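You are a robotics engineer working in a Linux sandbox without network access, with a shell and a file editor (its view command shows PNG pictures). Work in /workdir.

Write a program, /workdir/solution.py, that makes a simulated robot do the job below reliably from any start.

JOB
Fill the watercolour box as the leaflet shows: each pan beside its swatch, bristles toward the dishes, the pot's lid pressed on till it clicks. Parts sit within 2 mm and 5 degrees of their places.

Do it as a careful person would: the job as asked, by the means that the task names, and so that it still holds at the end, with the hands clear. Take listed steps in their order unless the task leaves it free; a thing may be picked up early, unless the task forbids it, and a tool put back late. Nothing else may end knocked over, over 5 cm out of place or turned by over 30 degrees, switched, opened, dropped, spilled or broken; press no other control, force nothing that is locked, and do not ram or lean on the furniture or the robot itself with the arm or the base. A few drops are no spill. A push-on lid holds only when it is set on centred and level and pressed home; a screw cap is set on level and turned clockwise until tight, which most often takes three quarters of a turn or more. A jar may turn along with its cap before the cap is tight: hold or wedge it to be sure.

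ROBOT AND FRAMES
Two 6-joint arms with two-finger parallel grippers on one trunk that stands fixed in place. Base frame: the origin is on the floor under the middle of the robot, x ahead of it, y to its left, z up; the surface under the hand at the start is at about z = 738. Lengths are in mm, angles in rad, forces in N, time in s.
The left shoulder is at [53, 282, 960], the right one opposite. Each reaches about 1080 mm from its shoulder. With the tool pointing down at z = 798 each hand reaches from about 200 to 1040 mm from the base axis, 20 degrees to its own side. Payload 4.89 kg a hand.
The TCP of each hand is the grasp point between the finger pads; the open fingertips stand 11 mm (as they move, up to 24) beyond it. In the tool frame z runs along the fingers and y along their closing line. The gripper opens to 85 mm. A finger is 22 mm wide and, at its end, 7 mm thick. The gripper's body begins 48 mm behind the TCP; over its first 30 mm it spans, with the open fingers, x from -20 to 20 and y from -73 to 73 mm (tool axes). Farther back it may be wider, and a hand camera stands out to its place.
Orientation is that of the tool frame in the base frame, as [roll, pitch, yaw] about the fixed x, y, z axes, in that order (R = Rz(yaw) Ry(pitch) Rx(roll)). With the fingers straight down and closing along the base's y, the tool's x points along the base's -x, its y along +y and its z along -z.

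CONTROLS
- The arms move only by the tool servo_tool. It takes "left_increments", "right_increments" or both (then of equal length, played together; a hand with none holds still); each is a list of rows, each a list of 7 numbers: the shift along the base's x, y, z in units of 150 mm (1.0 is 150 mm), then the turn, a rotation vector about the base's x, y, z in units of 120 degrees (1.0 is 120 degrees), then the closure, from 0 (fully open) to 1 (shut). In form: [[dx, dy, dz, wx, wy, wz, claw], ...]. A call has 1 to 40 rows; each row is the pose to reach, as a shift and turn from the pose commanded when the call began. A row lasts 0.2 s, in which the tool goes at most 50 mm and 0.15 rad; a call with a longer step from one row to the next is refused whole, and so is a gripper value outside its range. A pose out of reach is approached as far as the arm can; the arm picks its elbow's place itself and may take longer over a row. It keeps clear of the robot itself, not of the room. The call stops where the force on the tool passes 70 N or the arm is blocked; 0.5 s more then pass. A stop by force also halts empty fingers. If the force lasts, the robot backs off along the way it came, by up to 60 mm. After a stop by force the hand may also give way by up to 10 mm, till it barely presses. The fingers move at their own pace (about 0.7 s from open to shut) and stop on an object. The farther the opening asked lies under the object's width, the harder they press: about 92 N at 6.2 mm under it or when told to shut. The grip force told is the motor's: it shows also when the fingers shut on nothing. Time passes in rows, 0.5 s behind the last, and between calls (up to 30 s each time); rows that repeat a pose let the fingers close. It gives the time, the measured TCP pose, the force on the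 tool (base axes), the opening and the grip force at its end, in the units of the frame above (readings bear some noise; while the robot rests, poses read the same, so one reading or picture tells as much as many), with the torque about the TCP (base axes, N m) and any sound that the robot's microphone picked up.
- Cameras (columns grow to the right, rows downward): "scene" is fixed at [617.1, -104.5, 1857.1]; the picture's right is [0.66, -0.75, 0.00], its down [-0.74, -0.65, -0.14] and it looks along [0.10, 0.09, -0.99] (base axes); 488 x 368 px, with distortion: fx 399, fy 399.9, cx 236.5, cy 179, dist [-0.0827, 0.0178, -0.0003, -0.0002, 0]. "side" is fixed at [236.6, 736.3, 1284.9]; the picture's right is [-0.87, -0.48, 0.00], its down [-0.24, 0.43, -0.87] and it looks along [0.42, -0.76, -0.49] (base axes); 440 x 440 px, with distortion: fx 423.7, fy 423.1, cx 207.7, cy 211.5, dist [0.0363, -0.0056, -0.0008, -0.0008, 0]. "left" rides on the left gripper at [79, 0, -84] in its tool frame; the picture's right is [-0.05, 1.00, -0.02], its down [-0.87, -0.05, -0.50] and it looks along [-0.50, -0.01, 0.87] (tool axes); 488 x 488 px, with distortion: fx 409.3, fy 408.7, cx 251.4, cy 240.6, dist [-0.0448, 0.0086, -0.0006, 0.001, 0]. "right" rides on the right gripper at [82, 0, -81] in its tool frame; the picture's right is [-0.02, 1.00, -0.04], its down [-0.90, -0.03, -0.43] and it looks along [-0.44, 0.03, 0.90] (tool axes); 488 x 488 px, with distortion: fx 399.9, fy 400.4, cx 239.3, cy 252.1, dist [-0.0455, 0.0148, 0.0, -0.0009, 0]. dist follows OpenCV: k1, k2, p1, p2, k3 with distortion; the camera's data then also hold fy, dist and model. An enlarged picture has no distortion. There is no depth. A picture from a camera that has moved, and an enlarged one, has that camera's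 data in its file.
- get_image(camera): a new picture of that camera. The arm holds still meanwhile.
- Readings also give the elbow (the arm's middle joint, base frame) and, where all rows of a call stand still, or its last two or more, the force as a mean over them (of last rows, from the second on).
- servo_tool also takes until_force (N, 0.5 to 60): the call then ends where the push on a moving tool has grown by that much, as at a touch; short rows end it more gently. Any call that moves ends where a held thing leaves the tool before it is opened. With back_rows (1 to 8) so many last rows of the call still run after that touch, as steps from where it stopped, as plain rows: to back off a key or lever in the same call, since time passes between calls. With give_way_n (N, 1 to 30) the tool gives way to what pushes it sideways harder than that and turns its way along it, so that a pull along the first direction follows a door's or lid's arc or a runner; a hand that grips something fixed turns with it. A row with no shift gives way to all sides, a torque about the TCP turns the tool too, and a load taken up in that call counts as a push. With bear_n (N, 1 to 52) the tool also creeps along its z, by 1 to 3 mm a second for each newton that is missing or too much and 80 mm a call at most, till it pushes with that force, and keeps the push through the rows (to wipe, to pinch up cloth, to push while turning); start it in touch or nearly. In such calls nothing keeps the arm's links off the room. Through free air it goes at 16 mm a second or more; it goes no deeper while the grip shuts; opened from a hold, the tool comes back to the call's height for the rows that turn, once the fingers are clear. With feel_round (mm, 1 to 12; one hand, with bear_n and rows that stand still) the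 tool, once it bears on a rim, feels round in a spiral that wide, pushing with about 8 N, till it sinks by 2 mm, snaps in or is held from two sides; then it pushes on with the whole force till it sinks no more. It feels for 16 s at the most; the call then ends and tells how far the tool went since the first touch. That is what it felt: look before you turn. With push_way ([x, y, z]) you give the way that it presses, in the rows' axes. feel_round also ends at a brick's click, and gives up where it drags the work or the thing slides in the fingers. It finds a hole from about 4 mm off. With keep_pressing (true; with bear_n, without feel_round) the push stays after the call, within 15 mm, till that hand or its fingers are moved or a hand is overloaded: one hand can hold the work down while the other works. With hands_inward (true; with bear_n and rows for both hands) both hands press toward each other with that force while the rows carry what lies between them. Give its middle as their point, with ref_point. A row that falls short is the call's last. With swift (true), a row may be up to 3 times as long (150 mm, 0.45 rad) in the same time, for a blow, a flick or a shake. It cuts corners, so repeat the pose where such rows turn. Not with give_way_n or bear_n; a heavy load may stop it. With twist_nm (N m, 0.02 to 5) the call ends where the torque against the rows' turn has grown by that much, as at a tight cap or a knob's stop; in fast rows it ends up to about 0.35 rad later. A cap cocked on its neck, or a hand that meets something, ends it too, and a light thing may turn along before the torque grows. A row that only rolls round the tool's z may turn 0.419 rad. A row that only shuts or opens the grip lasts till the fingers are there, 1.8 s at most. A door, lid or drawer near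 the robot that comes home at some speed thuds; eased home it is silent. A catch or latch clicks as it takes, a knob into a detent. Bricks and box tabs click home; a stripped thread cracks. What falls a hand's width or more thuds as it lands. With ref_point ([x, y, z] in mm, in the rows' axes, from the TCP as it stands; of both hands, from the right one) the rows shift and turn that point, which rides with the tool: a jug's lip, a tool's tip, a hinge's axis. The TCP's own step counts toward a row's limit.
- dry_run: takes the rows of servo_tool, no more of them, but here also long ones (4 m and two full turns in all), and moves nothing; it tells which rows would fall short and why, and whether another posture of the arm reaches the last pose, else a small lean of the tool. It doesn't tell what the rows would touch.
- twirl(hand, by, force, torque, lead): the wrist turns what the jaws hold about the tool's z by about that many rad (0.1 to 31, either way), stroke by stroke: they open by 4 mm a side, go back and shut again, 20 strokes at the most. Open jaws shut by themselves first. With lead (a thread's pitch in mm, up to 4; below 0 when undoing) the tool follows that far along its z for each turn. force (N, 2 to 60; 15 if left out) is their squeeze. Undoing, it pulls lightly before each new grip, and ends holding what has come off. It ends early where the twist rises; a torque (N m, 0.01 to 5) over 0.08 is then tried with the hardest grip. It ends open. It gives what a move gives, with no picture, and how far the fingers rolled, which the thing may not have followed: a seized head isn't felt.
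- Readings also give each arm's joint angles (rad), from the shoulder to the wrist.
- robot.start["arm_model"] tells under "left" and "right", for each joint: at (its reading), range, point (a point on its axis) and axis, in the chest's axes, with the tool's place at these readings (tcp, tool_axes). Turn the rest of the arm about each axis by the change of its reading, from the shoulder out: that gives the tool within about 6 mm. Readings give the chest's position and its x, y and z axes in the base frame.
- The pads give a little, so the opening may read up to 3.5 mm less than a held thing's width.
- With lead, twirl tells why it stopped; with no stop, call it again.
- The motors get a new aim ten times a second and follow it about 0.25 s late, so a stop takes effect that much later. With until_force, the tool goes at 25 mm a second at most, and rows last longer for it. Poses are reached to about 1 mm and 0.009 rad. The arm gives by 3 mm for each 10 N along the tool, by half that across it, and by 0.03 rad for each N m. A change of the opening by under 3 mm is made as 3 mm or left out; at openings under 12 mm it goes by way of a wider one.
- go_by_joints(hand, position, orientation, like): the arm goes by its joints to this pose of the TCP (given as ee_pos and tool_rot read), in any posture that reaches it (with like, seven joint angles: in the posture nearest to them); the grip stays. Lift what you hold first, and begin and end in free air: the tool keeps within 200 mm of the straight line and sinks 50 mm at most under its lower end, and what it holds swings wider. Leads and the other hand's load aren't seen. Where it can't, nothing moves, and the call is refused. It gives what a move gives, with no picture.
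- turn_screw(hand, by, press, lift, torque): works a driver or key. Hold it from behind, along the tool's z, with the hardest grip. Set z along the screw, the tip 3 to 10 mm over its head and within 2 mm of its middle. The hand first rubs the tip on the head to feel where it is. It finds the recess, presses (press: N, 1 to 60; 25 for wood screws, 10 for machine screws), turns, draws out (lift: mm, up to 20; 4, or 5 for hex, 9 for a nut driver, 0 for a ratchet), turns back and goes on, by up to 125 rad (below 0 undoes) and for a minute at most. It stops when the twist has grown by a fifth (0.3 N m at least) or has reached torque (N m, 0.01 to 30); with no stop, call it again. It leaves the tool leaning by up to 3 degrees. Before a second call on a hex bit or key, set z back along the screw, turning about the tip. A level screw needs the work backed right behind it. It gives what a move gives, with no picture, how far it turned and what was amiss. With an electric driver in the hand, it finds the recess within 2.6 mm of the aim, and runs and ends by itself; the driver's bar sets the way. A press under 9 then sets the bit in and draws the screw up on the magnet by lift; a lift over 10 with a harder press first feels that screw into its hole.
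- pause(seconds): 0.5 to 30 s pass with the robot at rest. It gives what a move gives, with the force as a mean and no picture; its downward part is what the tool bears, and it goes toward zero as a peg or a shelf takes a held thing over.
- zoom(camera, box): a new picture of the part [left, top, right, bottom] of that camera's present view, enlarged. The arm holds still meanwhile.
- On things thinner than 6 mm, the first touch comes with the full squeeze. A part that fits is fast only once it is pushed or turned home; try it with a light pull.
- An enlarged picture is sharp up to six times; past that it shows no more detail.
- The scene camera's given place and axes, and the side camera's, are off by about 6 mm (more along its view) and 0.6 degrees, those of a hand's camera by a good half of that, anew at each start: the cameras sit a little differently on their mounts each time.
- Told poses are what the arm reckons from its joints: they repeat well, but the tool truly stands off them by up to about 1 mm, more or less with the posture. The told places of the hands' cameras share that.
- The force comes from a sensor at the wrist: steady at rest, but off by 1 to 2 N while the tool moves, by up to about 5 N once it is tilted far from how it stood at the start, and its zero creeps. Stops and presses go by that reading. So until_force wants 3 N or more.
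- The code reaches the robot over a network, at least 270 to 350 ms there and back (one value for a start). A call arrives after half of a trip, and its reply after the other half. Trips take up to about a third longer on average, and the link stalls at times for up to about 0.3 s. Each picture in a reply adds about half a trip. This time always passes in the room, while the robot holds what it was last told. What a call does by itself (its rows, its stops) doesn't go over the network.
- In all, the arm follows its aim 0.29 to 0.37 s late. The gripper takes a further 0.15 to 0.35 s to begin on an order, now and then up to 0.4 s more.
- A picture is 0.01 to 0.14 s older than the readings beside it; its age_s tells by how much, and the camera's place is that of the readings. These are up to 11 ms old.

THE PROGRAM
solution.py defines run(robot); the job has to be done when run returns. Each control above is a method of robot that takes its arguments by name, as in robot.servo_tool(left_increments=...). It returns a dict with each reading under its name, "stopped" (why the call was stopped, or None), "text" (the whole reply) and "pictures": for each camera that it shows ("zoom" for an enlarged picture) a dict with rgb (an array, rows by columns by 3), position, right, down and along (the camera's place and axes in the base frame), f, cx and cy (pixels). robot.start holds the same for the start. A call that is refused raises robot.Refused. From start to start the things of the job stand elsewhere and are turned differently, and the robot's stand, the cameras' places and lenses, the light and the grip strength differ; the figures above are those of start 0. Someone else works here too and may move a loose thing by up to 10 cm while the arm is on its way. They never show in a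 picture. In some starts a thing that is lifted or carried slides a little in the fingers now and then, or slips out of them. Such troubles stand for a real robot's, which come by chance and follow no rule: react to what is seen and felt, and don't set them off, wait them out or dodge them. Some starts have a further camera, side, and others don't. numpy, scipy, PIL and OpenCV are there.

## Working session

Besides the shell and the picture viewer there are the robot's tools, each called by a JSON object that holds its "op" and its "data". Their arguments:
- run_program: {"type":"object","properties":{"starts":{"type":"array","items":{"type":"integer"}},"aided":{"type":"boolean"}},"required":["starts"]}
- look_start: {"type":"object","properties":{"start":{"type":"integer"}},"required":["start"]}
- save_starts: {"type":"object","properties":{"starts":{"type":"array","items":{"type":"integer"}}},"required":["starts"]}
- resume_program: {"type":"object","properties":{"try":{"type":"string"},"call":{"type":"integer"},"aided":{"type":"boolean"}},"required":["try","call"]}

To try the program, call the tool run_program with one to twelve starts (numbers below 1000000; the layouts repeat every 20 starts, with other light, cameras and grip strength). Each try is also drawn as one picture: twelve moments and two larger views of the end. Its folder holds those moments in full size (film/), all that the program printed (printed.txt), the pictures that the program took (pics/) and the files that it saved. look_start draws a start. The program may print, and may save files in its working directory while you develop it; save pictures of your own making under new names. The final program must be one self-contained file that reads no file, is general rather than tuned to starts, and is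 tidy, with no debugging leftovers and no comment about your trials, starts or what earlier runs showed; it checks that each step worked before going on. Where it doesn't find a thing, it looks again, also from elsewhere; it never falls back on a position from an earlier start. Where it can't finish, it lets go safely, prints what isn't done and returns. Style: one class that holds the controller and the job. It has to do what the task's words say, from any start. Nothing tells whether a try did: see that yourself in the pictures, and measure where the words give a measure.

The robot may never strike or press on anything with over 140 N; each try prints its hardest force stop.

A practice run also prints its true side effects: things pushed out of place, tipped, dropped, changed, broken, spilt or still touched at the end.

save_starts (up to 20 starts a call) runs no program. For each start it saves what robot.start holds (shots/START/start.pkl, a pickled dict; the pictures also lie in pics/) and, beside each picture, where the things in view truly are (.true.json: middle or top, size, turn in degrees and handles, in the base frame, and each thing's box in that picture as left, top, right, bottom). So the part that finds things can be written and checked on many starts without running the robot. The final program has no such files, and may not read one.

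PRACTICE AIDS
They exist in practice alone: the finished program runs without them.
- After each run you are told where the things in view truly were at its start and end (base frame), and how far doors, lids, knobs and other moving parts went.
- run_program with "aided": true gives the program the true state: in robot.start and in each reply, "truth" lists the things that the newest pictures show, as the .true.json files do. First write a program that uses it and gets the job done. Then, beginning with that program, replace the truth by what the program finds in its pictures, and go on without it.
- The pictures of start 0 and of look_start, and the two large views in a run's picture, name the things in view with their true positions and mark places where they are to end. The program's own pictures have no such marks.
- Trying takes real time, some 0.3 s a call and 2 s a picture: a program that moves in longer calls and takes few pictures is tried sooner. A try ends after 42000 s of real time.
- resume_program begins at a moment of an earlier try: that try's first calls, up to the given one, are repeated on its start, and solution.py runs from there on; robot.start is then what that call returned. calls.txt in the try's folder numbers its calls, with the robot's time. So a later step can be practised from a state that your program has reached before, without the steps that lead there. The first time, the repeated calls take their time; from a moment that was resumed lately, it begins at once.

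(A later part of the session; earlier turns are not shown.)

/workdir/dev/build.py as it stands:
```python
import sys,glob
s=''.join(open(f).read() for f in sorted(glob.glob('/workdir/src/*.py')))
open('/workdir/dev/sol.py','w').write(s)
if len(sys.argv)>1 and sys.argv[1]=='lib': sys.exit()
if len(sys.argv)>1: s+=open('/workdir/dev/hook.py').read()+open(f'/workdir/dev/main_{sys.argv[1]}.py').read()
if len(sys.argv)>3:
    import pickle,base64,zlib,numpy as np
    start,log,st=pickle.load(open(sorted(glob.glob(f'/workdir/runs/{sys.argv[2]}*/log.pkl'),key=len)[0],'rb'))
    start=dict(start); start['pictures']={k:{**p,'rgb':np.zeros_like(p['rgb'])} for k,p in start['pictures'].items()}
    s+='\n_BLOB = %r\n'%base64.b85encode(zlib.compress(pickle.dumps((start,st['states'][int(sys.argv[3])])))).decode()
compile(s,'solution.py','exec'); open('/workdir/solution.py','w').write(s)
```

```bash
cd /workdir && python dev/build.py && sed -n 1,420p solution.py
```

```text
"""Fill the watercolour box in the leaflet's order: rails, brushes, pans, dishes, pot, lid.

The hand cameras are calibrated on the box's swatches. Every part is then located by
fitting the edges of its model to pictures: before it is taken, in the hand, and in its seat.
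Poses are 4 x 4 matrices, lengths are in mm and angles in rad.
"""
from functools import partial
from itertools import product
from types import SimpleNamespace

import cv2
import numpy as np
from numpy.linalg import inv, norm
from scipy import fft, ndimage
from scipy.optimize import least_squares, linear_sum_assignment
from scipy.spatial.transform import Rotation

DEG = np.pi / 180
SIDE = {"left": 1, "right": -1}
DOWN = np.diag([-1.0, 1.0, -1.0, 1.0])
OVER = np.diag([1.0, -1.0, -1.0, 1.0])
WIDE = 85.0
TIP = (0, 0, 24)
PAD_HALF_WIDTH = 11.0
TABLE_GUESS = 738.0

# The kit at its design size; its true scale is measured on the box. The box's frame lies on
# its top, midway between the swatches, with x toward the far row and y away from the wells.
HALF = {"rail": (20, 88, 7), "brush": (5, 82.3, 5), "pan": (15.5, 10, 8.5),
        "dish": (22, 22, 10), "pot": (20, 20, 21), "lid": (23.2, 23.2, 5.5)}
COUNT = {"rail": 2, "brush": 2, "pan": 12, "dish": 2, "pot": 1, "lid": 1}
LONG, ROUND = ("rail", "brush"), ("dish", "pot", "lid")
CELLS, PITCH = (70, 42, 14, -14, -42, -70), 28
SWATCH_X, RAIL_X, BRUSH_X, WELL_X, WELL_Y = 76.43, 47, 12, 53, -142
BOX_SPAN = ((-85, -180, -18), (85, 100, 0))
# The brushes lie in two notched bars: at first on a stand on the mat, in the end in the box.
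REST_HEIGHT = 16.3
REST_SPANS = [((x - half, y - 3, low), (x + half, y + 3, high)) for y in (55.8, -14.8)
              for x, half, low, high in ((0, 22.8, 0, 9), (0, 6.7, 9, REST_HEIGHT),
                                         (20, 2.8, 9, REST_HEIGHT), (-20, 2.8, 9, REST_HEIGHT))]
MAT_SPAN = ((-161, -441, -28), (161, 361, -18))
LABEL_HEIGHT = 0.2
HANDLE_LENGTH = 122.4
# How deep each part sinks into its seat, how high over its foot the fingertips may hold it,
# and how far from its middle.
SINK = {"rail": 5, "brush": 7.3, "pan": 7.5, "dish": 7, "pot": 7, "lid": 7}
GRIP_HEIGHTS = {"rail": (6.4, 9.5), "brush": (1.6, 3.2), "pan": (8.8, 11, 13), "dish": (9, 14),
                "pot": (20, 30), "lid": (1.8, 6)}
GRIP_OFFSETS = {"rail": (0, 7, -7, 30, -30), "brush": (34, 0, 17, 50, 62, -17),
                "pan": (0, 2.5, -2.5)}
SQUEEZE = 5
# How far off a close and a rough guess of a pose may be, along and about its axes.
CLOSE, ROUGH = (1, 1, 1, 0.015, 0.015, 0.02), (8, 8, 12, 0.01, 0.01, 0.03)


def shift(x, y, z):
    pose = np.eye(4)
    pose[:3, 3] = x, y, z
    return pose


def turn(x, y, z):
    pose = np.eye(4)
    pose[:3, :3] = cv2.Rodrigues(np.array([x, y, z], float))[0]
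    return pose


def rotvec(pose):
    return Rotation.from_matrix(pose[:3, :3]).as_rotvec()


def apply(pose, points):
    return np.asarray(points, float) @ pose[:3, :3].T + pose[:3, 3]


def placed(pose, point):
    """The pose's orientation at another point."""
    return shift(*(point - pose[:3, 3])) @ pose


def nudged(pose, step):
    """The pose shifted by step[:3] and turned about its own origin by step[3:]."""
    return placed(turn(*step[3:]) @ pose, pose[:3, 3] + step[:3])


def between(start, end):
    """The step that nudges one pose onto another."""
    return np.r_[end[:3, 3] - start[:3, 3], rotvec(end @ inv(start))]


def heading(pose):
    return np.arctan2(pose[1, 0] - pose[0, 1], pose[0, 0] + pose[1, 1])


def levelled(pose):
    return shift(*pose[:3, 3]) @ turn(0, 0, heading(pose))


def upward(pose):
    """The axis of the pose's own frame that points most nearly up."""
    axis = np.abs(pose[2, :3]).argmax()
    return np.eye(3)[axis] * np.sign(pose[2, axis])


def facing_up(axis):
    """An orientation that has this axis of its own frame pointing up."""
    pose = np.eye(4)
    pose[:3, :3] = np.roll(axis, 1), np.cross(axis, np.roll(axis, 1)), axis
    return pose


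def unspun(pose, axis):
    """The pose turned about one of its own axes till the next one points as far up as it can."""
    return pose @ turn(*np.eye(3)[axis] * np.arctan2(pose[2, axis - 1], pose[2, (axis + 1) % 3]))


def unit(vectors):
    return vectors / (norm(vectors, axis=-1, keepdims=True) + 1e-9)


def strongest(fits):
    return max(fits, key=lambda result: result.evidence)


def block(pose, low, high, scale=1.0):
    """A solid cuboid, as its middle's pose and its half sizes."""
    low, high = np.multiply(low, scale), np.multiply(high, scale)
    return pose @ shift(*(low + high) / 2), np.abs(high - low) / 2


HOVER = shift(0, 0, -34)


class BoxFiller:
    """The controller and the job. A step that fails raises RuntimeError and is tried anew."""

    def __init__(self, robot):
        self.robot = robot
        self.reading = robot.start
        self.random = np.random.default_rng(0)
        self.opening = {hand: WIDE for hand in SIDE}
        self.arm_error = {hand: np.zeros(3) for hand in SIDE}
        self.mount_error = {hand: np.eye(4) for hand in SIDE}
        self.lens = {hand: self.make_view(robot.start["pictures"][hand], hand) for hand in SIDE}
        self.mount = {hand: self.lens[hand].mount for hand in SIDE}
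        self.scale = 0.96
        self.box = None
        self.mat = None
        self.seats = {}
        self.parts = []
        self.stand = []
        self.decoys = []
        self.tried_grips = []
        self.hand = "left"
        self.held = None
        self.clicked = False

    # ------------------------------------------------------------------ arms

    def tool(self, hand):
        pose = shift(*(self.reading[hand + "_ee_pos"] + self.arm_error[hand]))
        pose[:3, :3] = Rotation.from_euler("xyz", self.reading[hand + "_tool_rot"]).as_matrix()
        return pose

    def chain(self, hand, angles):
        """The tool's pose at these joint angles, with a point and the axis of each joint."""
        model = self.robot.start["arm_model"][hand]
        frame = shift(*self.robot.start["chest position"])
        frame[:3, :3] = np.transpose(self.robot.start["chest axes"])
        points, axes = [], []
        for point, axis, change in zip(np.array(model["point"]), np.array(model["axis"]),
                                       np.subtract(angles, model["at"])):
            points.append(apply(frame, point))
            axes.append(frame[:3, :3] @ axis)
            joint = turn(*axis * change)
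            joint[:3, 3] = point - joint[:3, :3] @ point
            frame = frame @ joint
        tool = shift(*model["tcp"])
        tool[:3, :3] = np.transpose(model["tool_axes"])
        return frame @ tool, np.array(points), np.array(axes)

    def posture(self, hand, pose, bend=0.22):
        """Joint angles for a pose, with the elbow bent and the wrist off the table, or None."""
        model = self.robot.start["arm_model"][hand]
        angles = np.array(model["at"])
        low, high = np.transpose(model["range"])
        for _ in range(25):
            tool, points, axes = self.chain(hand, angles)
            error = between(tool, pose) * [1, 1, 1, 300, 300, 300]
            if norm(error) < 0.3:
                easy = angles[3] > bend and np.sin(angles[5]) > 0.4 and abs(angles[6]) < 2.9
                return angles if easy and points[3:6, 2].min() > TABLE_GUESS + 125 else None
            rates = np.vstack([np.cross(axes, tool[:3, 3] - points).T, 300 * axes.T])
            step = np.linalg.solve(rates.T @ rates + 30 * np.eye(7), rates.T @ error)
            angles = angles + step * min(1, 0.6 / np.abs(step[:6]).max())
            angles[:6] = np.clip(angles[:6], low[:6], high[:6])
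            angles[6] = (angles[6] + np.pi) % (2 * np.pi) - np.pi
        return None

    def outward(self, hand, point):
        """The level way from the arm's base to a point."""
        return (point - np.array(self.robot.start["arm_model"][hand]["point"][1])) * [1, 1, 0]

    def play(self, hand, poses, **options):
        """Send the tool through the poses; returns why it was stopped, or None."""
        closure = float(np.clip(1 - self.opening[hand] / WIDE, 0, 1))
        units = np.repeat([150, 120 * DEG], 3)
        start = self.tool(hand)
        for first in range(0, len(poses), 40):
            batch = poses[first:first + 40]
            rows = [(between(start, pose) / units).tolist() + [closure] for pose in batch]
            self.reading = self.robot.servo_tool(**{hand + "_increments": rows}, **options)
            if self.load(hand) and not self.gripping(hand):
                raise RuntimeError(f"the {self.held.part.kind} slipped out of the fingers")
            if self.reading["stopped"]:
                return self.reading["stopped"]
            start = batch[-1]
        return None

    @staticmethod
    def line(start, end, pace):
        step = between(start, end)
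        count = int(max(norm(step[:3]) / pace, norm(step[3:]) / 0.13)) + 1
        return [nudged(start, step * (i + 1) / count) for i in range(count)]

    def move(self, hand, pose, pace=20, **options):
        return self.play(hand, self.line(self.tool(hand), pose, pace), **options)

    def settle(self, hand, pose, points):
        """Creep toward a pose until these points of the tool's frame stand at their places."""
        for tolerance in (0.65, 0.7, 0.8, 0.9, 1):
            tool = self.tool(hand)
            misses = (apply(tool, points) - apply(pose, points)) * [1, 1, 0.5]
            if norm(misses, axis=1).max() < tolerance:
                return
            self.play(hand, [nudged(tool, 0.8 * between(tool, pose))])

    def jaws(self, hand, opening):
        """Drive the fingers to an opening; returns the opening they came to."""
        self.opening[hand] = opening
        self.play(hand, [self.tool(hand)] * 2)
        return self.reading[hand + "_width"]

    def gripping(self, hand):
        return self.reading[hand + "_finger_force"] > 5

    def listen(self):
        """Note whether the lid was heard to take during the last move."""
        heard = str(self.reading.get("heard"))
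        self.clicked = self.clicked or "snap" in heard or "click" in heard

    def route(self, hand, goal, height):
        """Poses that lead up, across with the lowest point at this height, and down."""
        start = self.tool(hand)
        angles = np.array(self.reading[hand + "_joint angles"])
        final = self.posture(hand, goal, 0.08)
        if final is None:
            raise RuntimeError("a pose is out of reach")
        solids = self.gripper(hand) + self.load(hand)

        def raised(pose):
            return shift(0, 0, max(0, height - self.lowest(solids, pose))) @ pose

        ends = raised(start)[:3, 3], raised(goal)[:3, 3]
        count = int(max(norm(ends[1] - ends[0]) / 42, np.abs(final - angles).max() / 0.115)) + 1
        stations = [start, raised(start), raised(start)]
        for share in np.arange(1, count) / count:
            pose = self.chain(hand, angles + share * (final - angles))[0]
            stations.append(raised(placed(pose, ends[0] + share * (ends[1] - ends[0]))))
        return stations + [raised(goal), raised(goal), goal]

    def travel(self, hand, goal):
        """Bring the tool to a pose over everything that stands on the table."""
        floor = TABLE_GUESS + 120 if self.box is None else self.box[2, 3] + 36
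        solids, obstacles = self.gripper(hand) + self.load(hand), self.obstacles()
        for height in floor + np.array([0, 15, 35, 60, 100]):
            stations = self.route(hand, goal, height)
            if all(self.gap(solids, obstacles, pose) > 8 for pose in stations[2:-2]):
                break
        poses = []
        for here, there in zip(stations, stations[1:]):
            if poses or norm(between(here, there)) > 0.01:
                poses += self.line(here, there, 45)
        stopped = self.play(hand, poses)
        if stopped:
            raise RuntimeError(stopped)
        if norm(between(self.tool(hand), goal)[:3]) > 4:
            self.move(hand, goal)
        if norm(between(self.tool(hand), goal)[:3]) > 4:
            raise RuntimeError("the arm fell short")

    def park(self, hand):
        rest = shift(400, 500 * SIDE[hand], TABLE_GUESS + 250) @ DOWN
        if norm(between(self.tool(hand), rest)[:3]) > 20:
            self.travel(hand, rest)

    def make_room(self, hand):
        self.park("left" if hand == "right" else "right")
        self.hand = hand

    # ------------------------------------------------------------------ solids

    @staticmethod
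    def fingertip(opening):
        """How far the fingertips stand beyond the TCP."""
        return np.interp(opening, [0, 15, 30, 45, 60, 85], [24.3, 24.6, 23.9, 22.1, 19.2, 11.3])

    def fingers(self, opening):
        """The fingers' pads, knuckles and links as solids in the tool's frame."""
        inner, tip = opening / 2, self.fingertip(opening)
        spans = (((-PAD_HALF_WIDTH, inner, tip - 38), (PAD_HALF_WIDTH, inner + 7.5, tip)),
                 ((-8, inner + 7, tip - 38), (8, inner + 12, tip - 6.6)),
                 ((-8, inner + 7, tip - 38), (8, inner + 14.5, tip - 9)),
                 ((-15, inner, tip - 52), (15, inner + 30, tip - 36)),
                 ((-20, inner / 2, -48), (20, min(73, inner + 52), tip - 50)))
        return [block(np.eye(4), np.multiply(low, (1, side, 1)), np.multiply(high, (1, side, 1)))
                for low, high in spans for side in (1, -1)]

    def gripper(self, hand, opening=None):
        """The whole hand with its camera, as solids in the tool's frame."""
        return self.fingers(self.opening[hand] if opening is None else opening) + [
            block(np.eye(4), (-24, -73, -78), (24, 73, -48)),
            block(np.eye(4), (-55, -50, -290), (50, 50, -78)),
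            block(self.mount[hand], (-28, -26, -42), (28, 26, 8))]

    def load(self, hand, frame=np.eye(4)):
        """What a hand holds, as solids in the tool's frame or with the tool at a pose."""
        holding = self.held is not None and self.held.hand == hand
        return self.body(self.held.part.kind, frame @ self.held.pose) if holding else []

    def half(self, kind):
        return np.multiply(HALF[kind], self.scale)

    def body(self, kind, pose):
        """A part as solids; four cuboids make an octagon round a brush or a round part."""
        if kind in ("rail", "pan"):
            return [(pose, self.half(kind))]
        axis, slim = ((0, 1, 0), (1, 1, 0.414)) if kind == "brush" else ((0, 0, 1), (1, 0.414, 1))
        return [(pose @ turn(*np.multiply(axis, k * np.pi / 4)), self.half(kind) * slim)
                for k in range(4)]

    def levels(self):
        """The heights of the table, the mat and the box's top."""
        return self.box[2, 3] + self.scale * np.array([MAT_SPAN[0][2], MAT_SPAN[1][2], 0])

    def leaflet(self):
        """The leaflet, which leans back behind the mat, as a solid with some margin."""
        low, high = np.multiply(MAT_SPAN, self.scale)
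        foot = self.mat @ shift(high[0] + 18, (low[1] + high[1]) / 2, low[2])
        return block(foot @ turn(0, 29 * DEG, 0), (0, -216, 0), (30, 216, 315))

    def bodies(self, but=None):
        """The brush rests and the parts as solids, except one part and what is held."""
        solids = [block(self.box, *span, self.scale) for span in REST_SPANS] + self.stand
        for part in self.parts:
            if part is not but and not (self.held and self.held.part is part):
                solids += self.body(part.kind, part.pose)
        return solids

    def things(self, but=None):
        """Everything that stands on the mat and the table."""
        return [self.leaflet(), block(self.box, *BOX_SPAN, self.scale), *self.bodies(but)]

    def obstacles(self, but=None):
        """The table, the mat and everything on them, once the box has told where they are."""
        if self.mat is None:
            return []
        table = block(shift(0, 0, self.levels()[0]), (150, -900, -60), (1400, 900, 0))
        return [table, block(self.mat, *MAT_SPAN, self.scale), *self.things(but)]

    @staticmethod
    def lowest(solids, frame=np.eye(4)):
        return min((frame @ pose)[2, 3] - np.abs((frame @ pose)[2, :3]) @ half
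                   for pose, half in solids)

    @staticmethod
    def gap(solids, others, frame=np.eye(4)):
        """The least clearance between two sets of solids by separating axes; < 0 in overlap."""
        if not others:
            return np.inf
        poses, halves = frame @ np.array([s[0] for s in solids]), np.array([s[1] for s in solids])
        poses2, halves2 = np.array([s[0] for s in others]), np.array([s[1] for s in others])
        apart = poses2[None, :, :3, 3] - poses[:, None, :3, 3]
        rough = norm(apart, axis=2) - norm(halves, axis=1)[:, None] - norm(halves2, axis=1)
        i, j = np.nonzero(rough <= max(60, rough.min()))
        own, other = poses[i, :3, :3].transpose(0, 2, 1), poses2[j, :3, :3].transpose(0, 2, 1)
        crossed = np.cross(own[:, :, None], other[:, None]).reshape(-1, 9, 3)
        axes = np.concatenate([own, other, crossed], axis=1)
        usable, axes = norm(axes, axis=2) > 0.01, unit(axes)
        spans = np.concatenate([own * halves[i, :, None], other * halves2[j, :, None]], axis=1)
        gaps = (np.abs(axes @ apart[i, j, :, None])[..., 0]
                - np.abs(axes @ spans.transpose(0, 2, 1)).sum(2))
        return np.where(usable, gaps, -np.inf).max(1).min()

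    @staticmethod
    def hidden(eye, points, solids):
        """Which points lie in or behind one of the solids, seen from the eye."""
        covered = np.zeros(len(points), bool)
        for pose, half in solids:
            origin = (eye - pose[:3, 3]) @ pose[:3, :3]
            rays = pose[:3, :3].T @ (points - eye).T + 1e-9
            one, two = (-half - origin)[:, None] / rays, (half - origin)[:, None] / rays
            enter, leave = np.minimum(one, two).max(0), np.maximum(one, two).min(0)
            covered |= (enter < leave) & (enter < 1) & (leave > 0)
        return covered

    # ------------------------------------------------------------------ pictures

    @staticmethod
    def tints(rgb):
        """Two masks: where a picture is about as white as anything near, and where it is blue."""
        red, green, blue = channels = np.float32(rgb).transpose(2, 0, 1)
        pale = 1.5 * channels.min(0) - 0.5 * channels.max(0)
        palest = ndimage.maximum_filter(ndimage.gaussian_filter(pale, 2), 121)
        return np.dstack([ndimage.maximum_filter(pale, 3) > 0.6 * palest,
                          blue > 1.25 * np.maximum(red, green) + 5])

    def make_view(self, picture, hand=None):
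        told = shift(*picture["position"])
        told[:3, :3] = np.transpose([picture["right"], picture["down"], picture["along"]])
```

```bash
cd /workdir && sed -n 420,930p solution.py
```

```text
        told[:3, :3] = np.transpose([picture["right"], picture["down"], picture["along"]])
        smooth = cv2.GaussianBlur(np.float32(picture["rgb"]), (0, 0), 1, sigmaY=2)
        grain = np.median(norm(np.gradient(smooth, axis=1), axis=2))
        view = SimpleNamespace(
            rgb=np.asarray(picture["rgb"]), hand=hand, told=told, pose=told, fingers=[],
            focal=np.array([picture["f"], picture.get("fy", picture["f"])]),
            centre=np.array([picture["cx"], picture["cy"]]) - 0.5,
            dist=picture.get("dist", np.zeros(5)), faint=max(1.2, 2.5 * grain),
            tints=self.tints(picture["rgb"]))
        if hand:
            view.pose = self.corrected(view)
            view.mount = inv(self.tool(hand)) @ shift(*self.arm_error[hand]) @ told
            solids = self.fingers(self.reading[hand + "_width"])
            solids.append(block(np.eye(4), (-20, -73, -78), (22, 73, -44)))
            view.fingers = [(self.tool(hand) @ pose, half + 0.7) for pose, half in solids]
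        return view

    def corrected(self, view):
        """The calibrated pose of the hand camera that took a view."""
        return shift(*self.arm_error[view.hand]) @ view.told @ self.mount_error[view.hand]

    @staticmethod
    def project(view, points):
        """The pixels at which points appear."""
        local = (points - view.pose[:3, 3]) @ view.pose[:3, :3]
        depth = np.maximum(local[..., 2], 1)
        x, y = np.clip(local[..., 0] / depth, -1.1, 1.1), np.clip(local[..., 1] / depth, -1.1, 1.1)
        k1, k2, p1, p2, k3 = view.dist
        r = x * x + y * y
        gain = 1 + r * (k1 + r * (k2 + r * k3))
        bent = (x * gain + 2 * p1 * x * y + p2 * (r + 2 * x * x),
                y * gain + 2 * p2 * x * y + p1 * (r + 2 * y * y))
        return np.stack(bent, axis=-1) * view.focal + view.centre

    def shows(self, view, points, solids=()):
        """Which points are in the picture and not covered by the fingers or the solids."""
        pixels = self.project(view, points)
        inside = ((pixels > 4) & (pixels < np.array(view.rgb.shape[1::-1]) - 5)).all(1)
        inside[inside] = ~self.hidden(view.pose[:3, 3], points[inside], [*view.fingers, *solids])
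        return inside

    @staticmethod
    def sample(image, pixels):
        return cv2.remap(np.float32(image), np.float32(pixels), None, cv2.INTER_LINEAR,
                         borderMode=cv2.BORDER_REPLICATE)

    def colour(self, view, points, solids=()):
        """The median colour at the points, or None if most of them are out of sight."""
        seen = self.shows(view, points, solids)
        if seen.mean() < 0.4:
            return None
        return np.median(self.sample(view.rgb, self.project(view, points[seen])[None])[0], axis=0)

    def snap(self, hand, points=None):
        """A picture from the hand's camera, enlarged on the points if there are any."""
        if points is None:
            return self.make_view(self.robot.get_image(camera=hand)["pictures"][hand], hand)
        lens = self.lens[hand]
        lens.pose = self.tool(hand) @ self.mount[hand] @ self.mount_error[hand]
        limit = np.array(lens.rgb.shape[1::-1])
        pixels = np.clip(self.project(lens, points), 0, limit)
        size = int(np.clip(np.ptp(pixels, axis=0).max(), limit.min() / 4, limit.min()))
        corner = np.clip((pixels.min(0) + pixels.max(0) - size) / 2, 0, limit - size).astype(int)
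        reply = self.robot.zoom(camera=hand, box=[*corner.tolist(), *(corner + size).tolist()])
        return self.make_view(reply["pictures"]["zoom"], hand)

    def vantage(self, hand, point, distance, yaw=0.0, lean=0.0, sway=0.0):
        """A free tool pose from which the camera sees the point, or None.

        The fingers lean away from the arm's base (further where the reach asks for it) and
        sway to the side."""
        out = unit(self.outward(hand, point))
        sight = unit(self.mount[hand][:3, 2] + [0.15, 0, 0])
        target = self.mount[hand][:3, 3] + distance * sight
        solids, obstacles = self.gripper(hand, WIDE) + self.load(hand), self.obstacles()
        for tilt in np.arange(lean, 42 * DEG, 6 * DEG):
            tipped = turn(*(np.cross(out, [0, 0, 1]) * tilt + out * sway))
            pose = shift(*point) @ tipped @ turn(0, 0, yaw) @ DOWN @ shift(*-target)
            if self.posture(hand, pose, 0.3) is not None and self.gap(solids, obstacles, pose) > 15:
                return pose
        return None

    def look(self, hand, point, distance, yaw=0.0, lean=0.0, sway=0.0, frame=None):
        """Go and take a picture of a point; returns a list with that view, or an empty one."""
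        pose = self.vantage(hand, point, distance, yaw, lean, sway)
        if pose is None:
            return []
        self.make_room(hand)
        if not self.load(hand):
            self.opening[hand] = WIDE
        self.travel(hand, pose)
        view = self.snap(hand, frame)
        view.fingers += self.load(hand, self.tool(hand))
        return [view]

    # ------------------------------------------------------------------ edge models

    @staticmethod
    def segment(start, end, spacing, sense=0):
        """Points along a straight edge, each followed by the edge's direction and its sense.

        The sense is 1 if the edge is brighter on its left, -1 if on its right, else 0."""
        start, run = np.array(start, float), np.subtract(end, start)
        count = max(2, int(norm(run) / spacing))
        shares = (np.arange(count)[:, None] + 1) / (count + 1)
        return np.hstack([start + shares * run, np.tile([*unit(run), sense], (count, 1))])

    def rectangle(self, middle, half_x, half_y, spacing, sense=0):
        corners = np.add(middle, [(half_x, half_y, 0), (-half_x, half_y, 0),
                                  (-half_x, -half_y, 0), (half_x, -half_y, 0)])
        return [self.segment(corners[i - 1], corners[i], spacing, sense) for i in range(4)]

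    def cuboid(self, low, high, eye, spacing):
        """The edges of a cuboid that border on a face turned to the eye."""
        bounds, edges = np.array([low, high], float), []
        facing = np.array([eye < bounds[0], eye > bounds[1]])
        for axis, i, j in product(range(3), (0, 1), (0, 1)):
            if facing[i, axis - 1] or facing[j, axis - 2]:
                ends = bounds.copy()
                ends[:, axis - 1], ends[:, axis - 2] = bounds[i, axis - 1], bounds[j, axis - 2]
                edges.append(self.segment(*ends, spacing))
        return edges

    def box_edges(self):
        edges = self.rectangle((0, -40, -0.3), 84.8, 140, 10)
        for x in (SWATCH_X, -SWATCH_X):
            edges += self.rectangle((x, 0, LABEL_HEIGHT), 6, 84, 8, 1)
            for y in CELLS:
                edges += self.rectangle((x, y, LABEL_HEIGHT), 4.7, 10.4, 3, -1)
        return edges

    def pan_edges(self, eye):
        """The walls, the paint that stands a little over the rim, and the chamfered foot."""
        edges = self.cuboid((-15.5, -10, -5.7), (15.5, 10, 7.5), eye, 2)
        for paint, foot in zip(self.rectangle((0, 0, 7.5), 14.25, 8.75, 2, -1),
                               self.rectangle((0, 0, -8.3), 14.2, 8.7, 2)):
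            aside, above = unit(eye) @ np.cross(paint[0, 3:6], [0, 0, 1]), unit(eye)[2]
            if above > 0.25:
                edges.append(paint + [0, 0, 0.7 * (aside < 0), 0, 0, 0, 0])
            if aside - 0.5 * above > 0.55:
                edges.append(foot)
        return edges

    def rail_edges(self, eye):
        edges = self.cuboid((-19.9, -88, -6), (19.9, 88, 6.9), eye, 6)
        for y in CELLS if eye[2] > 7 else ():
            edges += self.rectangle((0, y, 6.9), 16.1, 10.6, 5)
        return edges

    @staticmethod
    def brush_edges(eye):
        """Both flanks, the two ends of the ferrule and the butt; the bristles point to -y."""
        stations = [-82.3, -74, -66, -60, -42, -39, -29, 69, 80.5, 82.3]
        radii = [0.2, 2.4, 3.55, 2.55, 3.2, 3.8, 4.75, 4.8, 3.2, 1.5]
        front = unit(eye * [1, 0, 1])
        side, along = np.cross(front, [0, 1, 0]), np.array([0, 1.0, 0])
        y = np.arange(-78, 80, 3.0)[:, None]
        radius = np.interp(y, stations, radii)
        slope = np.interp(y + 0.5, stations, radii) - np.interp(y - 0.5, stations, radii)
        edges = [np.hstack([y * along + way * radius * side, unit(along + way * slope * side)])
                 for way in (1, -1)]
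        arc = np.linspace(-0.7, 0.7, 10)[:, None]
        butt = -2.2 if eye[1] > 82 else 2.2
        for y, radius in ((-60.1, 3.0), (-40.1, 3.85), (82, butt)):
            edges.append(np.hstack([y * along + radius * (np.cos(arc) * front + np.sin(arc) * side),
                                    np.cos(arc) * side - np.sin(arc) * front]))
        return [np.pad(edge, ((0, 0), (0, 1))) for edge in edges]

    def round_edges(self, kind, eye):
        radius, _, height = HALF[kind]
        arc = np.linspace(0, 2 * np.pi, 56, endpoint=False)
        ring = np.stack([np.cos(arc), np.sin(arc), arc, -np.sin(arc), np.cos(arc), arc, arc], 1)
        front = ring[:, :2] @ eye[:2] > radius
        top, foot = height - 0.2, (0 if kind == "lid" else 2.3) - height
        mouth = foot if kind == "lid" else top

        def circle(size, z, sense=0):
            return ring * [size, size, 0, 1, 1, 0, 0] + [0, 0, z, 0, 0, 0, sense]

        edges = [circle(radius, z)[front | (eye[2] / z > 1)] for z in (top, foot)]
        if eye[2] / mouth > 1:
            edges.append(circle(radius - (3.15 if kind == "dish" else 2.1), mouth, -np.sign(mouth)))
        if norm(eye[:2]) > 2 * radius:
            for way in (1, -1):
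                angle = np.arctan2(eye[1], eye[0]) + way * np.arccos(radius / norm(eye[:2]))
                x, y = radius * np.cos(angle), radius * np.sin(angle)
                edges.append(self.segment((x, y, foot), (x, y, height), 3))
        return edges

    def edges(self, kind, pose, eye):
        """Points, directions and senses of the edges that a thing at this pose shows to the eye."""
        local = apply(inv(pose), eye) / self.scale
        if kind == "box":
            edges = self.box_edges()
        elif kind == "stand":
            edges = [edge for span in REST_SPANS for edge in self.cuboid(*span, local, 2.5)]
        elif kind in ROUND:
            edges = self.round_edges(kind, local)
        else:
            edges = {"pan": self.pan_edges, "rail": self.rail_edges,
                     "brush": self.brush_edges}[kind](local)
        edges = np.vstack(edges)
        points, ways = apply(pose, edges[:, :3] * self.scale), edges[:, 3:6] @ pose[:3, :3].T
        across = norm(np.cross(ways, unit(points - eye)), axis=1) > 0.3
        return points[across], ways[across], edges[across, 6]

    # ------------------------------------------------------------------ fitting

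    def trace(self, kind, pose, view, reach, solids):
        """For each point of the model's edges, the picture's edges within reach across it."""
        eye = view.pose[:3, 3]
        points, ways, senses = self.edges(kind, pose, eye)
        seen = self.shows(view, points, solids)
        if seen.sum() < 12:
            return None
        points, ways, senses = points[seen], ways[seen], senses[seen]
        pixels = self.project(view, points)
        along = unit(self.project(view, points + 0.1 * ways) - pixels)
        across = along[:, ::-1] * [1, -1]
        normals = unit(np.cross(ways, points - eye))
        gain = ((self.project(view, points + 0.1 * normals) - pixels) * across).sum(1) / 0.1
        count = int(reach * np.median(np.abs(gain))) + 5
        steps = np.arange(-count, count + 1)
        beside = np.linspace(-1, 1, 5) * np.clip(np.median(np.abs(gain)), 2, 5)
        grid = (pixels[:, None, None] + beside[:, None, None] * along[:, None, None]
                + steps[:, None] * across[:, None, None])
        patch = self.sample(view.rgb, grid.reshape(-1, len(steps), 2)).reshape(*grid.shape[:3], 3)
        change = ndimage.gaussian_filter1d(patch.mean(1), 0.8, axis=1, order=1)
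        slope = norm(change, axis=2)
        drift = np.tensordot(patch, beside / (beside @ beside), (1, 0))
        drift = norm(ndimage.gaussian_filter1d(drift, 0.8, axis=1), axis=2)
        before, after = np.roll(slope, 1, 1), np.roll(slope, -1, 1)
        crest = ((slope > before) & (slope >= after) & (slope > 2.2 * drift)
                 & (slope > 0.22 * ndimage.maximum_filter1d(slope, 9, axis=1)))
        crest &= change.sum(2) * (gain * senses)[:, None] >= 0
        crest[:, [0, -1]] = False
        strength = crest * slope ** 3 / (slope ** 3 + view.faint ** 3)
        sharpness = np.maximum(2 * slope - before - after, 1e-6)
        found = steps + crest * 0.5 * (after - before) / sharpness
        best = np.argsort(-strength * (1 - 0.3 * np.abs(steps) / count), axis=1)[:, :5]
        found, strength = np.take_along_axis(found, best, 1), np.take_along_axis(strength, best, 1)
        return SimpleNamespace(
            points=points, normals=normals, offsets=found / gain[:, None], strength=strength,
            pixels=pixels, across=across, gain=gain,
            blur=np.hypot(0.35 if kind == "brush" else 0.25, 0.55 / gain))

    def fit(self, kind, guess, views, spread, axes=np.eye(3), solids=()):
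        """Fit a thing's edges to the views, from many starts round a guess.

        The spread tells how far off the guess may be, along and about the axes. The result has
        the pose, the share of the edges that were found and the evidence that they add up to."""
        basis = np.kron(np.eye(2), axes) * spread
        pose, total, matched = guess, np.zeros(6), np.zeros(1)
        size = max(HALF.get(kind, [120]))
        extent = max(spread[:3]) + 0.5 * size * max(spread[3:])
        for share, starts in ((1, 40), (0.35, 24), (0, 1)):
            reach = 1.6 * share * extent + 0.8
            traces = [self.trace(kind, pose, view, reach, solids) for view in views]
            traces = [trace for trace in traces if trace]
            if not traces:
                return SimpleNamespace(kind=kind, pose=guess, paint=None, count=0, support=0.0,
                                       evidence=-np.inf)
            points, normals, offsets, strength, blur = (
                np.concatenate([getattr(trace, name) for trace in traces]).astype(np.float32)
                for name in ("points", "normals", "offsets", "strength", "blur"))
            rates = np.hstack([normals, np.cross(points - pose[:3, 3], normals)]) @ basis
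            squares = (rates[:, :, None] * rates[:, None]).reshape(-1, 36)
            steps = self.random.normal(0, 0.55 * share, (starts, 6))
            steps[:2] = 0
            widths = reach * np.resize([0.08, 0.3, 0.18], starts)[:, None]
            for fade in (1, 1, 0.7, 0.5, 0.35, 0.2, 0.1, 0, 0):
                width = np.float32(np.maximum(blur, fade * widths))
                moved = np.float32(steps @ rates.T)
                misses = offsets.T[:, None] - moved
                votes = strength.T[:, None] * np.exp(-np.minimum(0.5 * (misses / width) ** 2, 15))
                matched = votes.max(0)
                wanted = moved + (votes ** 2 * misses).sum(0) / ((votes ** 2).sum(0) + 1e-20)
                weights = matched / (2 * width) ** 2
                steps = np.linalg.solve((weights @ squares).reshape(-1, 6, 6) + np.eye(6),
                                        ((weights * wanted) @ rates - total)[..., None])[..., 0]
            best = np.argmax(matched.sum(1) - 2 * ((total + steps) ** 2).sum(1))
            pose = nudged(pose, basis @ steps[best])
            total, matched = total + steps[best], matched[best]
        return SimpleNamespace(kind=kind, pose=pose, paint=None, count=len(matched),
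                               support=float(matched.mean()),
                               evidence=float((matched - 0.35).sum()))

    def top_view(self, view, height, cell):
        """The picture laid on a level plane: points, their colours and which are in sight."""
        def plane(xs, ys):
            return np.stack(np.broadcast_arrays(xs[:, None], ys[None], height), axis=-1)

        rough = plane(np.arange(250, 1080, 8.0), np.arange(-720, 720, 8.0))
        solids = [] if self.mat is None else [self.leaflet()]
        seen = self.shows(view, rough.reshape(-1, 3), solids).reshape(rough.shape[:2])
        seen &= unit(view.pose[:3, 3] - rough)[..., 2] > 0.55
        bounds = rough[seen] if seen.any() else rough[0, :1]
        low, high = bounds.min(0) - 8, bounds.max(0) + 8
        grid = plane(np.arange(low[0], high[0], cell), np.arange(low[1], high[1], cell))
        fineness = cell * view.focal[0] / (view.pose[2, 3] - height)
        smooth = cv2.GaussianBlur(np.float32(view.rgb), (0, 0), 0.4 * fineness)
        flat = cv2.GaussianBlur(self.sample(smooth, self.project(view, grid)), (0, 0), 0.7)
        return grid, flat, self.sample(seen, (grid[..., 1::-1] - rough[0, 0, 1::-1]) / 8) > 0.9

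    @staticmethod
    def correlate(field, spots, ways, yaws):
        """Where a field of edges holds an outline: (score, index, yaw).

        Places and ways are complex numbers, and so are edges, with twice their angle. The
        score is that of the lengthwise or of the crosswise edges, whichever is less."""
        shape = [fft.next_fast_len(int(n + np.abs(spots).max()) + 2) for n in field.shape]
        spectrum, lengthwise = fft.fft2(field, shape), np.abs(ways.real) > 0.7
        scores, angles = np.zeros(field.shape), np.zeros(field.shape)

        def turned(yaw):
            at = spots * np.exp(1j * yaw)
            return np.array([at.real, at.imag]), -np.conj(ways * np.exp(1j * yaw)) ** 2

        for yaw in yaws:
            (places, edges), stencil = turned(yaw), np.zeros(shape, np.complex64)
            np.add.at(stencil, tuple(np.rint(-places).astype(int)), edges / len(edges))
            score = fft.ifft2(spectrum * fft.fft2(stencil)).real[:len(field), :field.shape[1]]
            angles[score > scores] = yaw
            scores = np.maximum(scores, score)
        peaks = (scores == ndimage.maximum_filter(scores, 7)) & (scores > 0.2)
        for index in zip(*np.nonzero(peaks)):
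            places, edges = turned(angles[index])
            match = (edges * ndimage.map_coordinates(field, (places.T + index).T, order=1)).real
            yield min(match[lengthwise].mean(), match[~lengthwise].mean()), index, angles[index]

    def spot(self, kind, resting, view, cell):
        """Where the view shows an outline of a thing that rests so: (score, pose), best first."""
        points, ways, senses = self.edges(kind, resting, resting[:3, 3] + [0, 0, 1000])
        grid, flat, seen = self.top_view(view, np.median(points[:, 2]), cell)
        field = ((np.gradient(flat, axis=0) + 1j * np.gradient(flat, axis=1)) ** 2).sum(2)
        field *= seen / (ndimage.maximum_filter(np.abs(field), 5) + view.faint ** 2)
        field = ndimage.gaussian_filter(np.complex64(field), 0.7)
        spots, ways = points @ [1, 1j, 0] / cell, ways @ [1, 1j, 0]
        circular = kind in ROUND and resting[2, 2] > 0.9
        span = 2 * np.pi if kind == "box" else 0.01 if circular else np.pi
        yaws = np.arange(0, span, 2.2 / np.abs(spots).max())
        outlines = [slice(None)] if kind == "box" else senses == np.unique(senses)[:, None]
        hits = [(score, shift(*grid[index][:2], 0) @ turn(0, 0, yaw) @ resting)
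                for outline in outlines
                for score, index, yaw in self.correlate(field, spots[outline], ways[outline], yaws)]
        return sorted(hits, key=lambda hit: -hit[0])

    def spot_brushes(self, height, view):
        """Where the view shows a blue-green streak like a brush's handle: (score, pose)."""
        grid, flat, seen = self.top_view(view, height, 1.25)
        tint = np.log((flat[..., 1] + flat[..., 2] + 20) / (2 * flat[..., 0] + 20))
        tint = ndimage.gaussian_filter(ndimage.white_tophat(tint, 15) * seen, 2)
        crest = np.uint8(tint > np.maximum(0.1, 0.85 * ndimage.maximum_filter(tint, 5)))
        length, hits = HANDLE_LENGTH * self.scale, []
        lines = cv2.HoughLinesP(crest, 1, DEG / 2, 40, minLineLength=length / 2, maxLineGap=10)
        for line in [] if lines is None else lines.reshape(-1, 4):
            ends = grid[line[1::2], line[::2]]
            way = ends[1] - ends[0]
            pose = shift(*ends.mean(0)) @ turn(0, 0, np.arctan2(-way[0], way[1]))
            hits.append((1 - 4 * abs(norm(way) / length - 1),
                         pose @ shift(0, length / 2 - self.half("brush")[1], 0)))
        return hits

    # ------------------------------------------------------------------ the box

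    def likeliest_box(self, pose, views):
        """The best fit of the box among the poses in which its rows of swatches look the same."""
        guesses = [pose @ shift(0, cells * PITCH * self.scale, 0) @ turn(0, 0, yaw)
                   for cells in (0, 1, -1) for yaw in (0, np.pi)]
        return strongest(self.fit("box", guess, views, [1, 1, 0.2, 0, 0, 0.003])
                         for guess in guesses)

    def box_in(self, view, guess):
        """The box as one uncalibrated view shows it near a guess or anywhere else, or None."""
        guesses = [guess] + [pose for rise in (0, -7, 7, -14, 14) for _, pose
                             in self.spot("box", shift(0, 0, guess[2, 3] + rise), view, 2.5)[:1]]
        found = strongest(self.fit("box", pose, [view], ROUGH) for pose in guesses)
        found = self.likeliest_box(found.pose, [view])
        return found.pose if found.support > 0.45 and found.evidence > 40 else None

    def find_box(self):
        """Find the box roughly: where it was, where the scene camera has it or along the table."""
        guesses = [] if self.box is None else [self.box]
        height = self.box[2, 3] if guesses else TABLE_GUESS + 27
        scene = self.make_view(self.robot.get_image(camera="scene")["pictures"]["scene"])
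        guesses += [pose for _, pose in self.spot("box", shift(0, 0, height), scene, 4.0)[:1]]
        guesses += [shift(x, y, height) for x in (700, 560) for y in (0, 200, -200)]
        for guess in guesses:
            hand = self.held.hand if self.held else "left" if guess[1, 3] > -100 else "right"
            point = np.minimum(guess[:3, 3], [820, np.inf, np.inf])
            for view in self.look(hand, point, 320, lean=10 * DEG):
                pose = self.box_in(view, guess)
                if pose is not None:
                    return levelled(pose)
        raise RuntimeError("the box was not found")

    def tour(self, hand):
        """Pictures of the box from many sides."""
        views = []
        for yaw, lean, sway, distance in ((0, 8, 0, 300), (0, 28, 0, 210), (-50, 0, 22, 230),
                                          (-100, 20, 0, 270), (-90, -12, -12, 200),
                                          (0, -18, 0, 220), (50, 0, -22, 230),
                                          (100, 20, 0, 270), (90, -12, 12, 200)):
            views += self.look(hand, self.box[:3, 3], distance, yaw * DEG, lean * DEG, sway * DEG)
        return views

    def swatch_points(self, view, pose):
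        """Points on the swatches' edges, the pixels that show them and the way across each."""
        trace = self.trace("box", pose, view, 1.0, [])
        votes = trace.strength * np.exp(-0.5 * (trace.offsets / trace.blur[:, None]) ** 2)
        offsets = trace.offsets[np.arange(len(votes)), votes.argmax(1)]
        model = apply(inv(pose), trace.points) / self.scale
        good = (votes.max(1) > 0.3) & (model[:, 2] > 0)
        pixels = trace.pixels + (offsets * trace.gain)[:, None] * trace.across
        return view, model[good], pixels[good], (trace.across / trace.gain[:, None])[good]

    def calibrate(self):
        """Measure the box's pose and scale, the cameras' mounts and the arms' disagreement."""
        def misses(values):
            self.box = shift(*values[:3]) @ turn(0, 0, values[3])
            self.scale = values[4]
            for hand, error in zip(SIDE, values[8:].reshape(2, 6)):
                self.arm_error[hand] = SIDE[hand] * values[5:8]
                self.mount_error[hand] = nudged(np.eye(4), error)
            for view in views:
                view.pose = self.corrected(view)
            rows = [0.3 * values[5:8], values[8:] * np.tile(np.repeat([0.05, 30], 3), 2)]
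            for view, model, pixels, across in shots:
                seen = self.project(view, apply(self.box, model * self.scale))
                rows.append(((seen - pixels) * across).sum(1))
            return np.concatenate(rows)

        self.box = self.mat = self.find_box()
        views = self.tour("left") + self.tour("right")
        values = np.r_[self.box[:3, 3], heading(self.box), self.scale, np.zeros(15)]
        for spread in (ROUGH, (1, 1, 1, 0.003, 0.003, 0.005)):
            fits = [self.fit("box", self.box, [view], spread) for view in views]
            shots = [self.swatch_points(view, found.pose) for view, found in zip(views, fits)
                     if found.support > 0.5]
            if min(sum(shot[0].hand == hand for shot in shots) for hand in SIDE) < 5:
                raise RuntimeError("the cameras saw too little of the box")
            values = least_squares(misses, values, x_scale="jac", loss="soft_l1", f_scale=0.3).x
            scatter = np.std(misses(values))
        if scatter > 0.5:
            raise RuntimeError("the views of the box disagree")
        self.move_box(self.likeliest_box(self.box, views).pose)
        print(f"box at {self.box[:3, 3].round(1)}, turned {heading(self.box) / DEG:.2f} deg, "
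              f"scale {self.scale:.4f}, scatter {scatter:.2f} mm")
        for hand, mount in self.mount.items():
            steps = [between(mount, view.mount) for view in views if view.hand == hand]
            self.mount[hand] = nudged(mount, np.mean(steps, axis=0))
        self.mat = self.box
        return views

    def move_box(self, pose):
        """Take the box, with what lies in it, to stand at another place on the mat."""
        pose = placed(levelled(pose), np.r_[pose[:2, 3], self.box[2, 3]])
        for part in self.parts:
            if self.in_box(part.pose):
                part.pose = pose @ inv(self.box) @ part.pose
        self.box = pose

    def track_box(self, views):
        """Follow the loose box in views that show enough of it; look for it if it is gone."""
        found = self.fit("box", self.box, views, [1.5, 1.5, 0.5, 0, 0, 0.006], solids=self.bodies())
        if found.support > (0.36 if found.count >= 45 else 0.7):
            self.move_box(found.pose)
        elif found.count >= 45:
            self.move_box(self.find_box())
            raise RuntimeError("the box had to be looked for again")

    def swatch_colour(self, x, y, views):
        """A swatch's colour as a share of the white beside it."""
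        inner = [(x + dx, y + dy, 0) for dx in (-2, 0, 2) for dy in (-6, -2, 2, 6)]
        white = [(x + dx, y - 14 * np.sign(y), 0) for dx in (-3, -1, 1, 3)]
        pairs = [[self.colour(view, apply(self.box, np.multiply(points, self.scale)))
                  for points in (inner, white)] for view in views]
        return np.median([one / (two + 1) for one, two in pairs
                          if one is not None and two is not None], axis=0)

    def lay_out(self, views):
        """List the seats in the leaflet's order; each row begins beside the brush rest."""
        def add(name, kind, x, y, rim, base=None, colour=None):
            place = np.multiply((x, y, rim - SINK[kind] + HALF[kind][2]), self.scale)
            self.seats[name] = SimpleNamespace(name=name, kind=kind, place=place, colour=colour,
                                               base=self.seats.get(base), part=None, turns=0)

        rows = (("far", 1), ("near", -1))
        for row, way in rows:
            add(f"{row} rail", "rail", way * RAIL_X, 0, 0)
        for row, way in rows:
            add(f"{row} brush", "brush", way * BRUSH_X, 0, REST_HEIGHT)
        for (row, way), cell in product(rows, (3, 0, 1, 2, 4, 5)):
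            add(f"{row} pan {cell + 1}", "pan", way * RAIL_X, CELLS[cell],
                2 * HALF["rail"][2] - SINK["rail"], f"{row} rail",
                self.swatch_colour(way * SWATCH_X, CELLS[cell], views))
        add("middle dish", "dish", 0, WELL_Y, 0)
        add("near dish", "dish", -WELL_X, WELL_Y, 0)
        add("pot", "pot", WELL_X, WELL_Y, 0)
        add("lid", "lid", WELL_X, WELL_Y, 2 * HALF["pot"][2] - SINK["pot"], "pot")

    # ------------------------------------------------------------------ finding parts

    def missing(self, kind):
        return COUNT[kind] - sum(part.kind == kind for part in self.parts)

    def strike(self, part):
        self.parts = [other for other in self.parts if other is not part]

    def in_box(self, pose):
        x, y, _ = apply(inv(self.box), pose[:3, 3]) / self.scale
```

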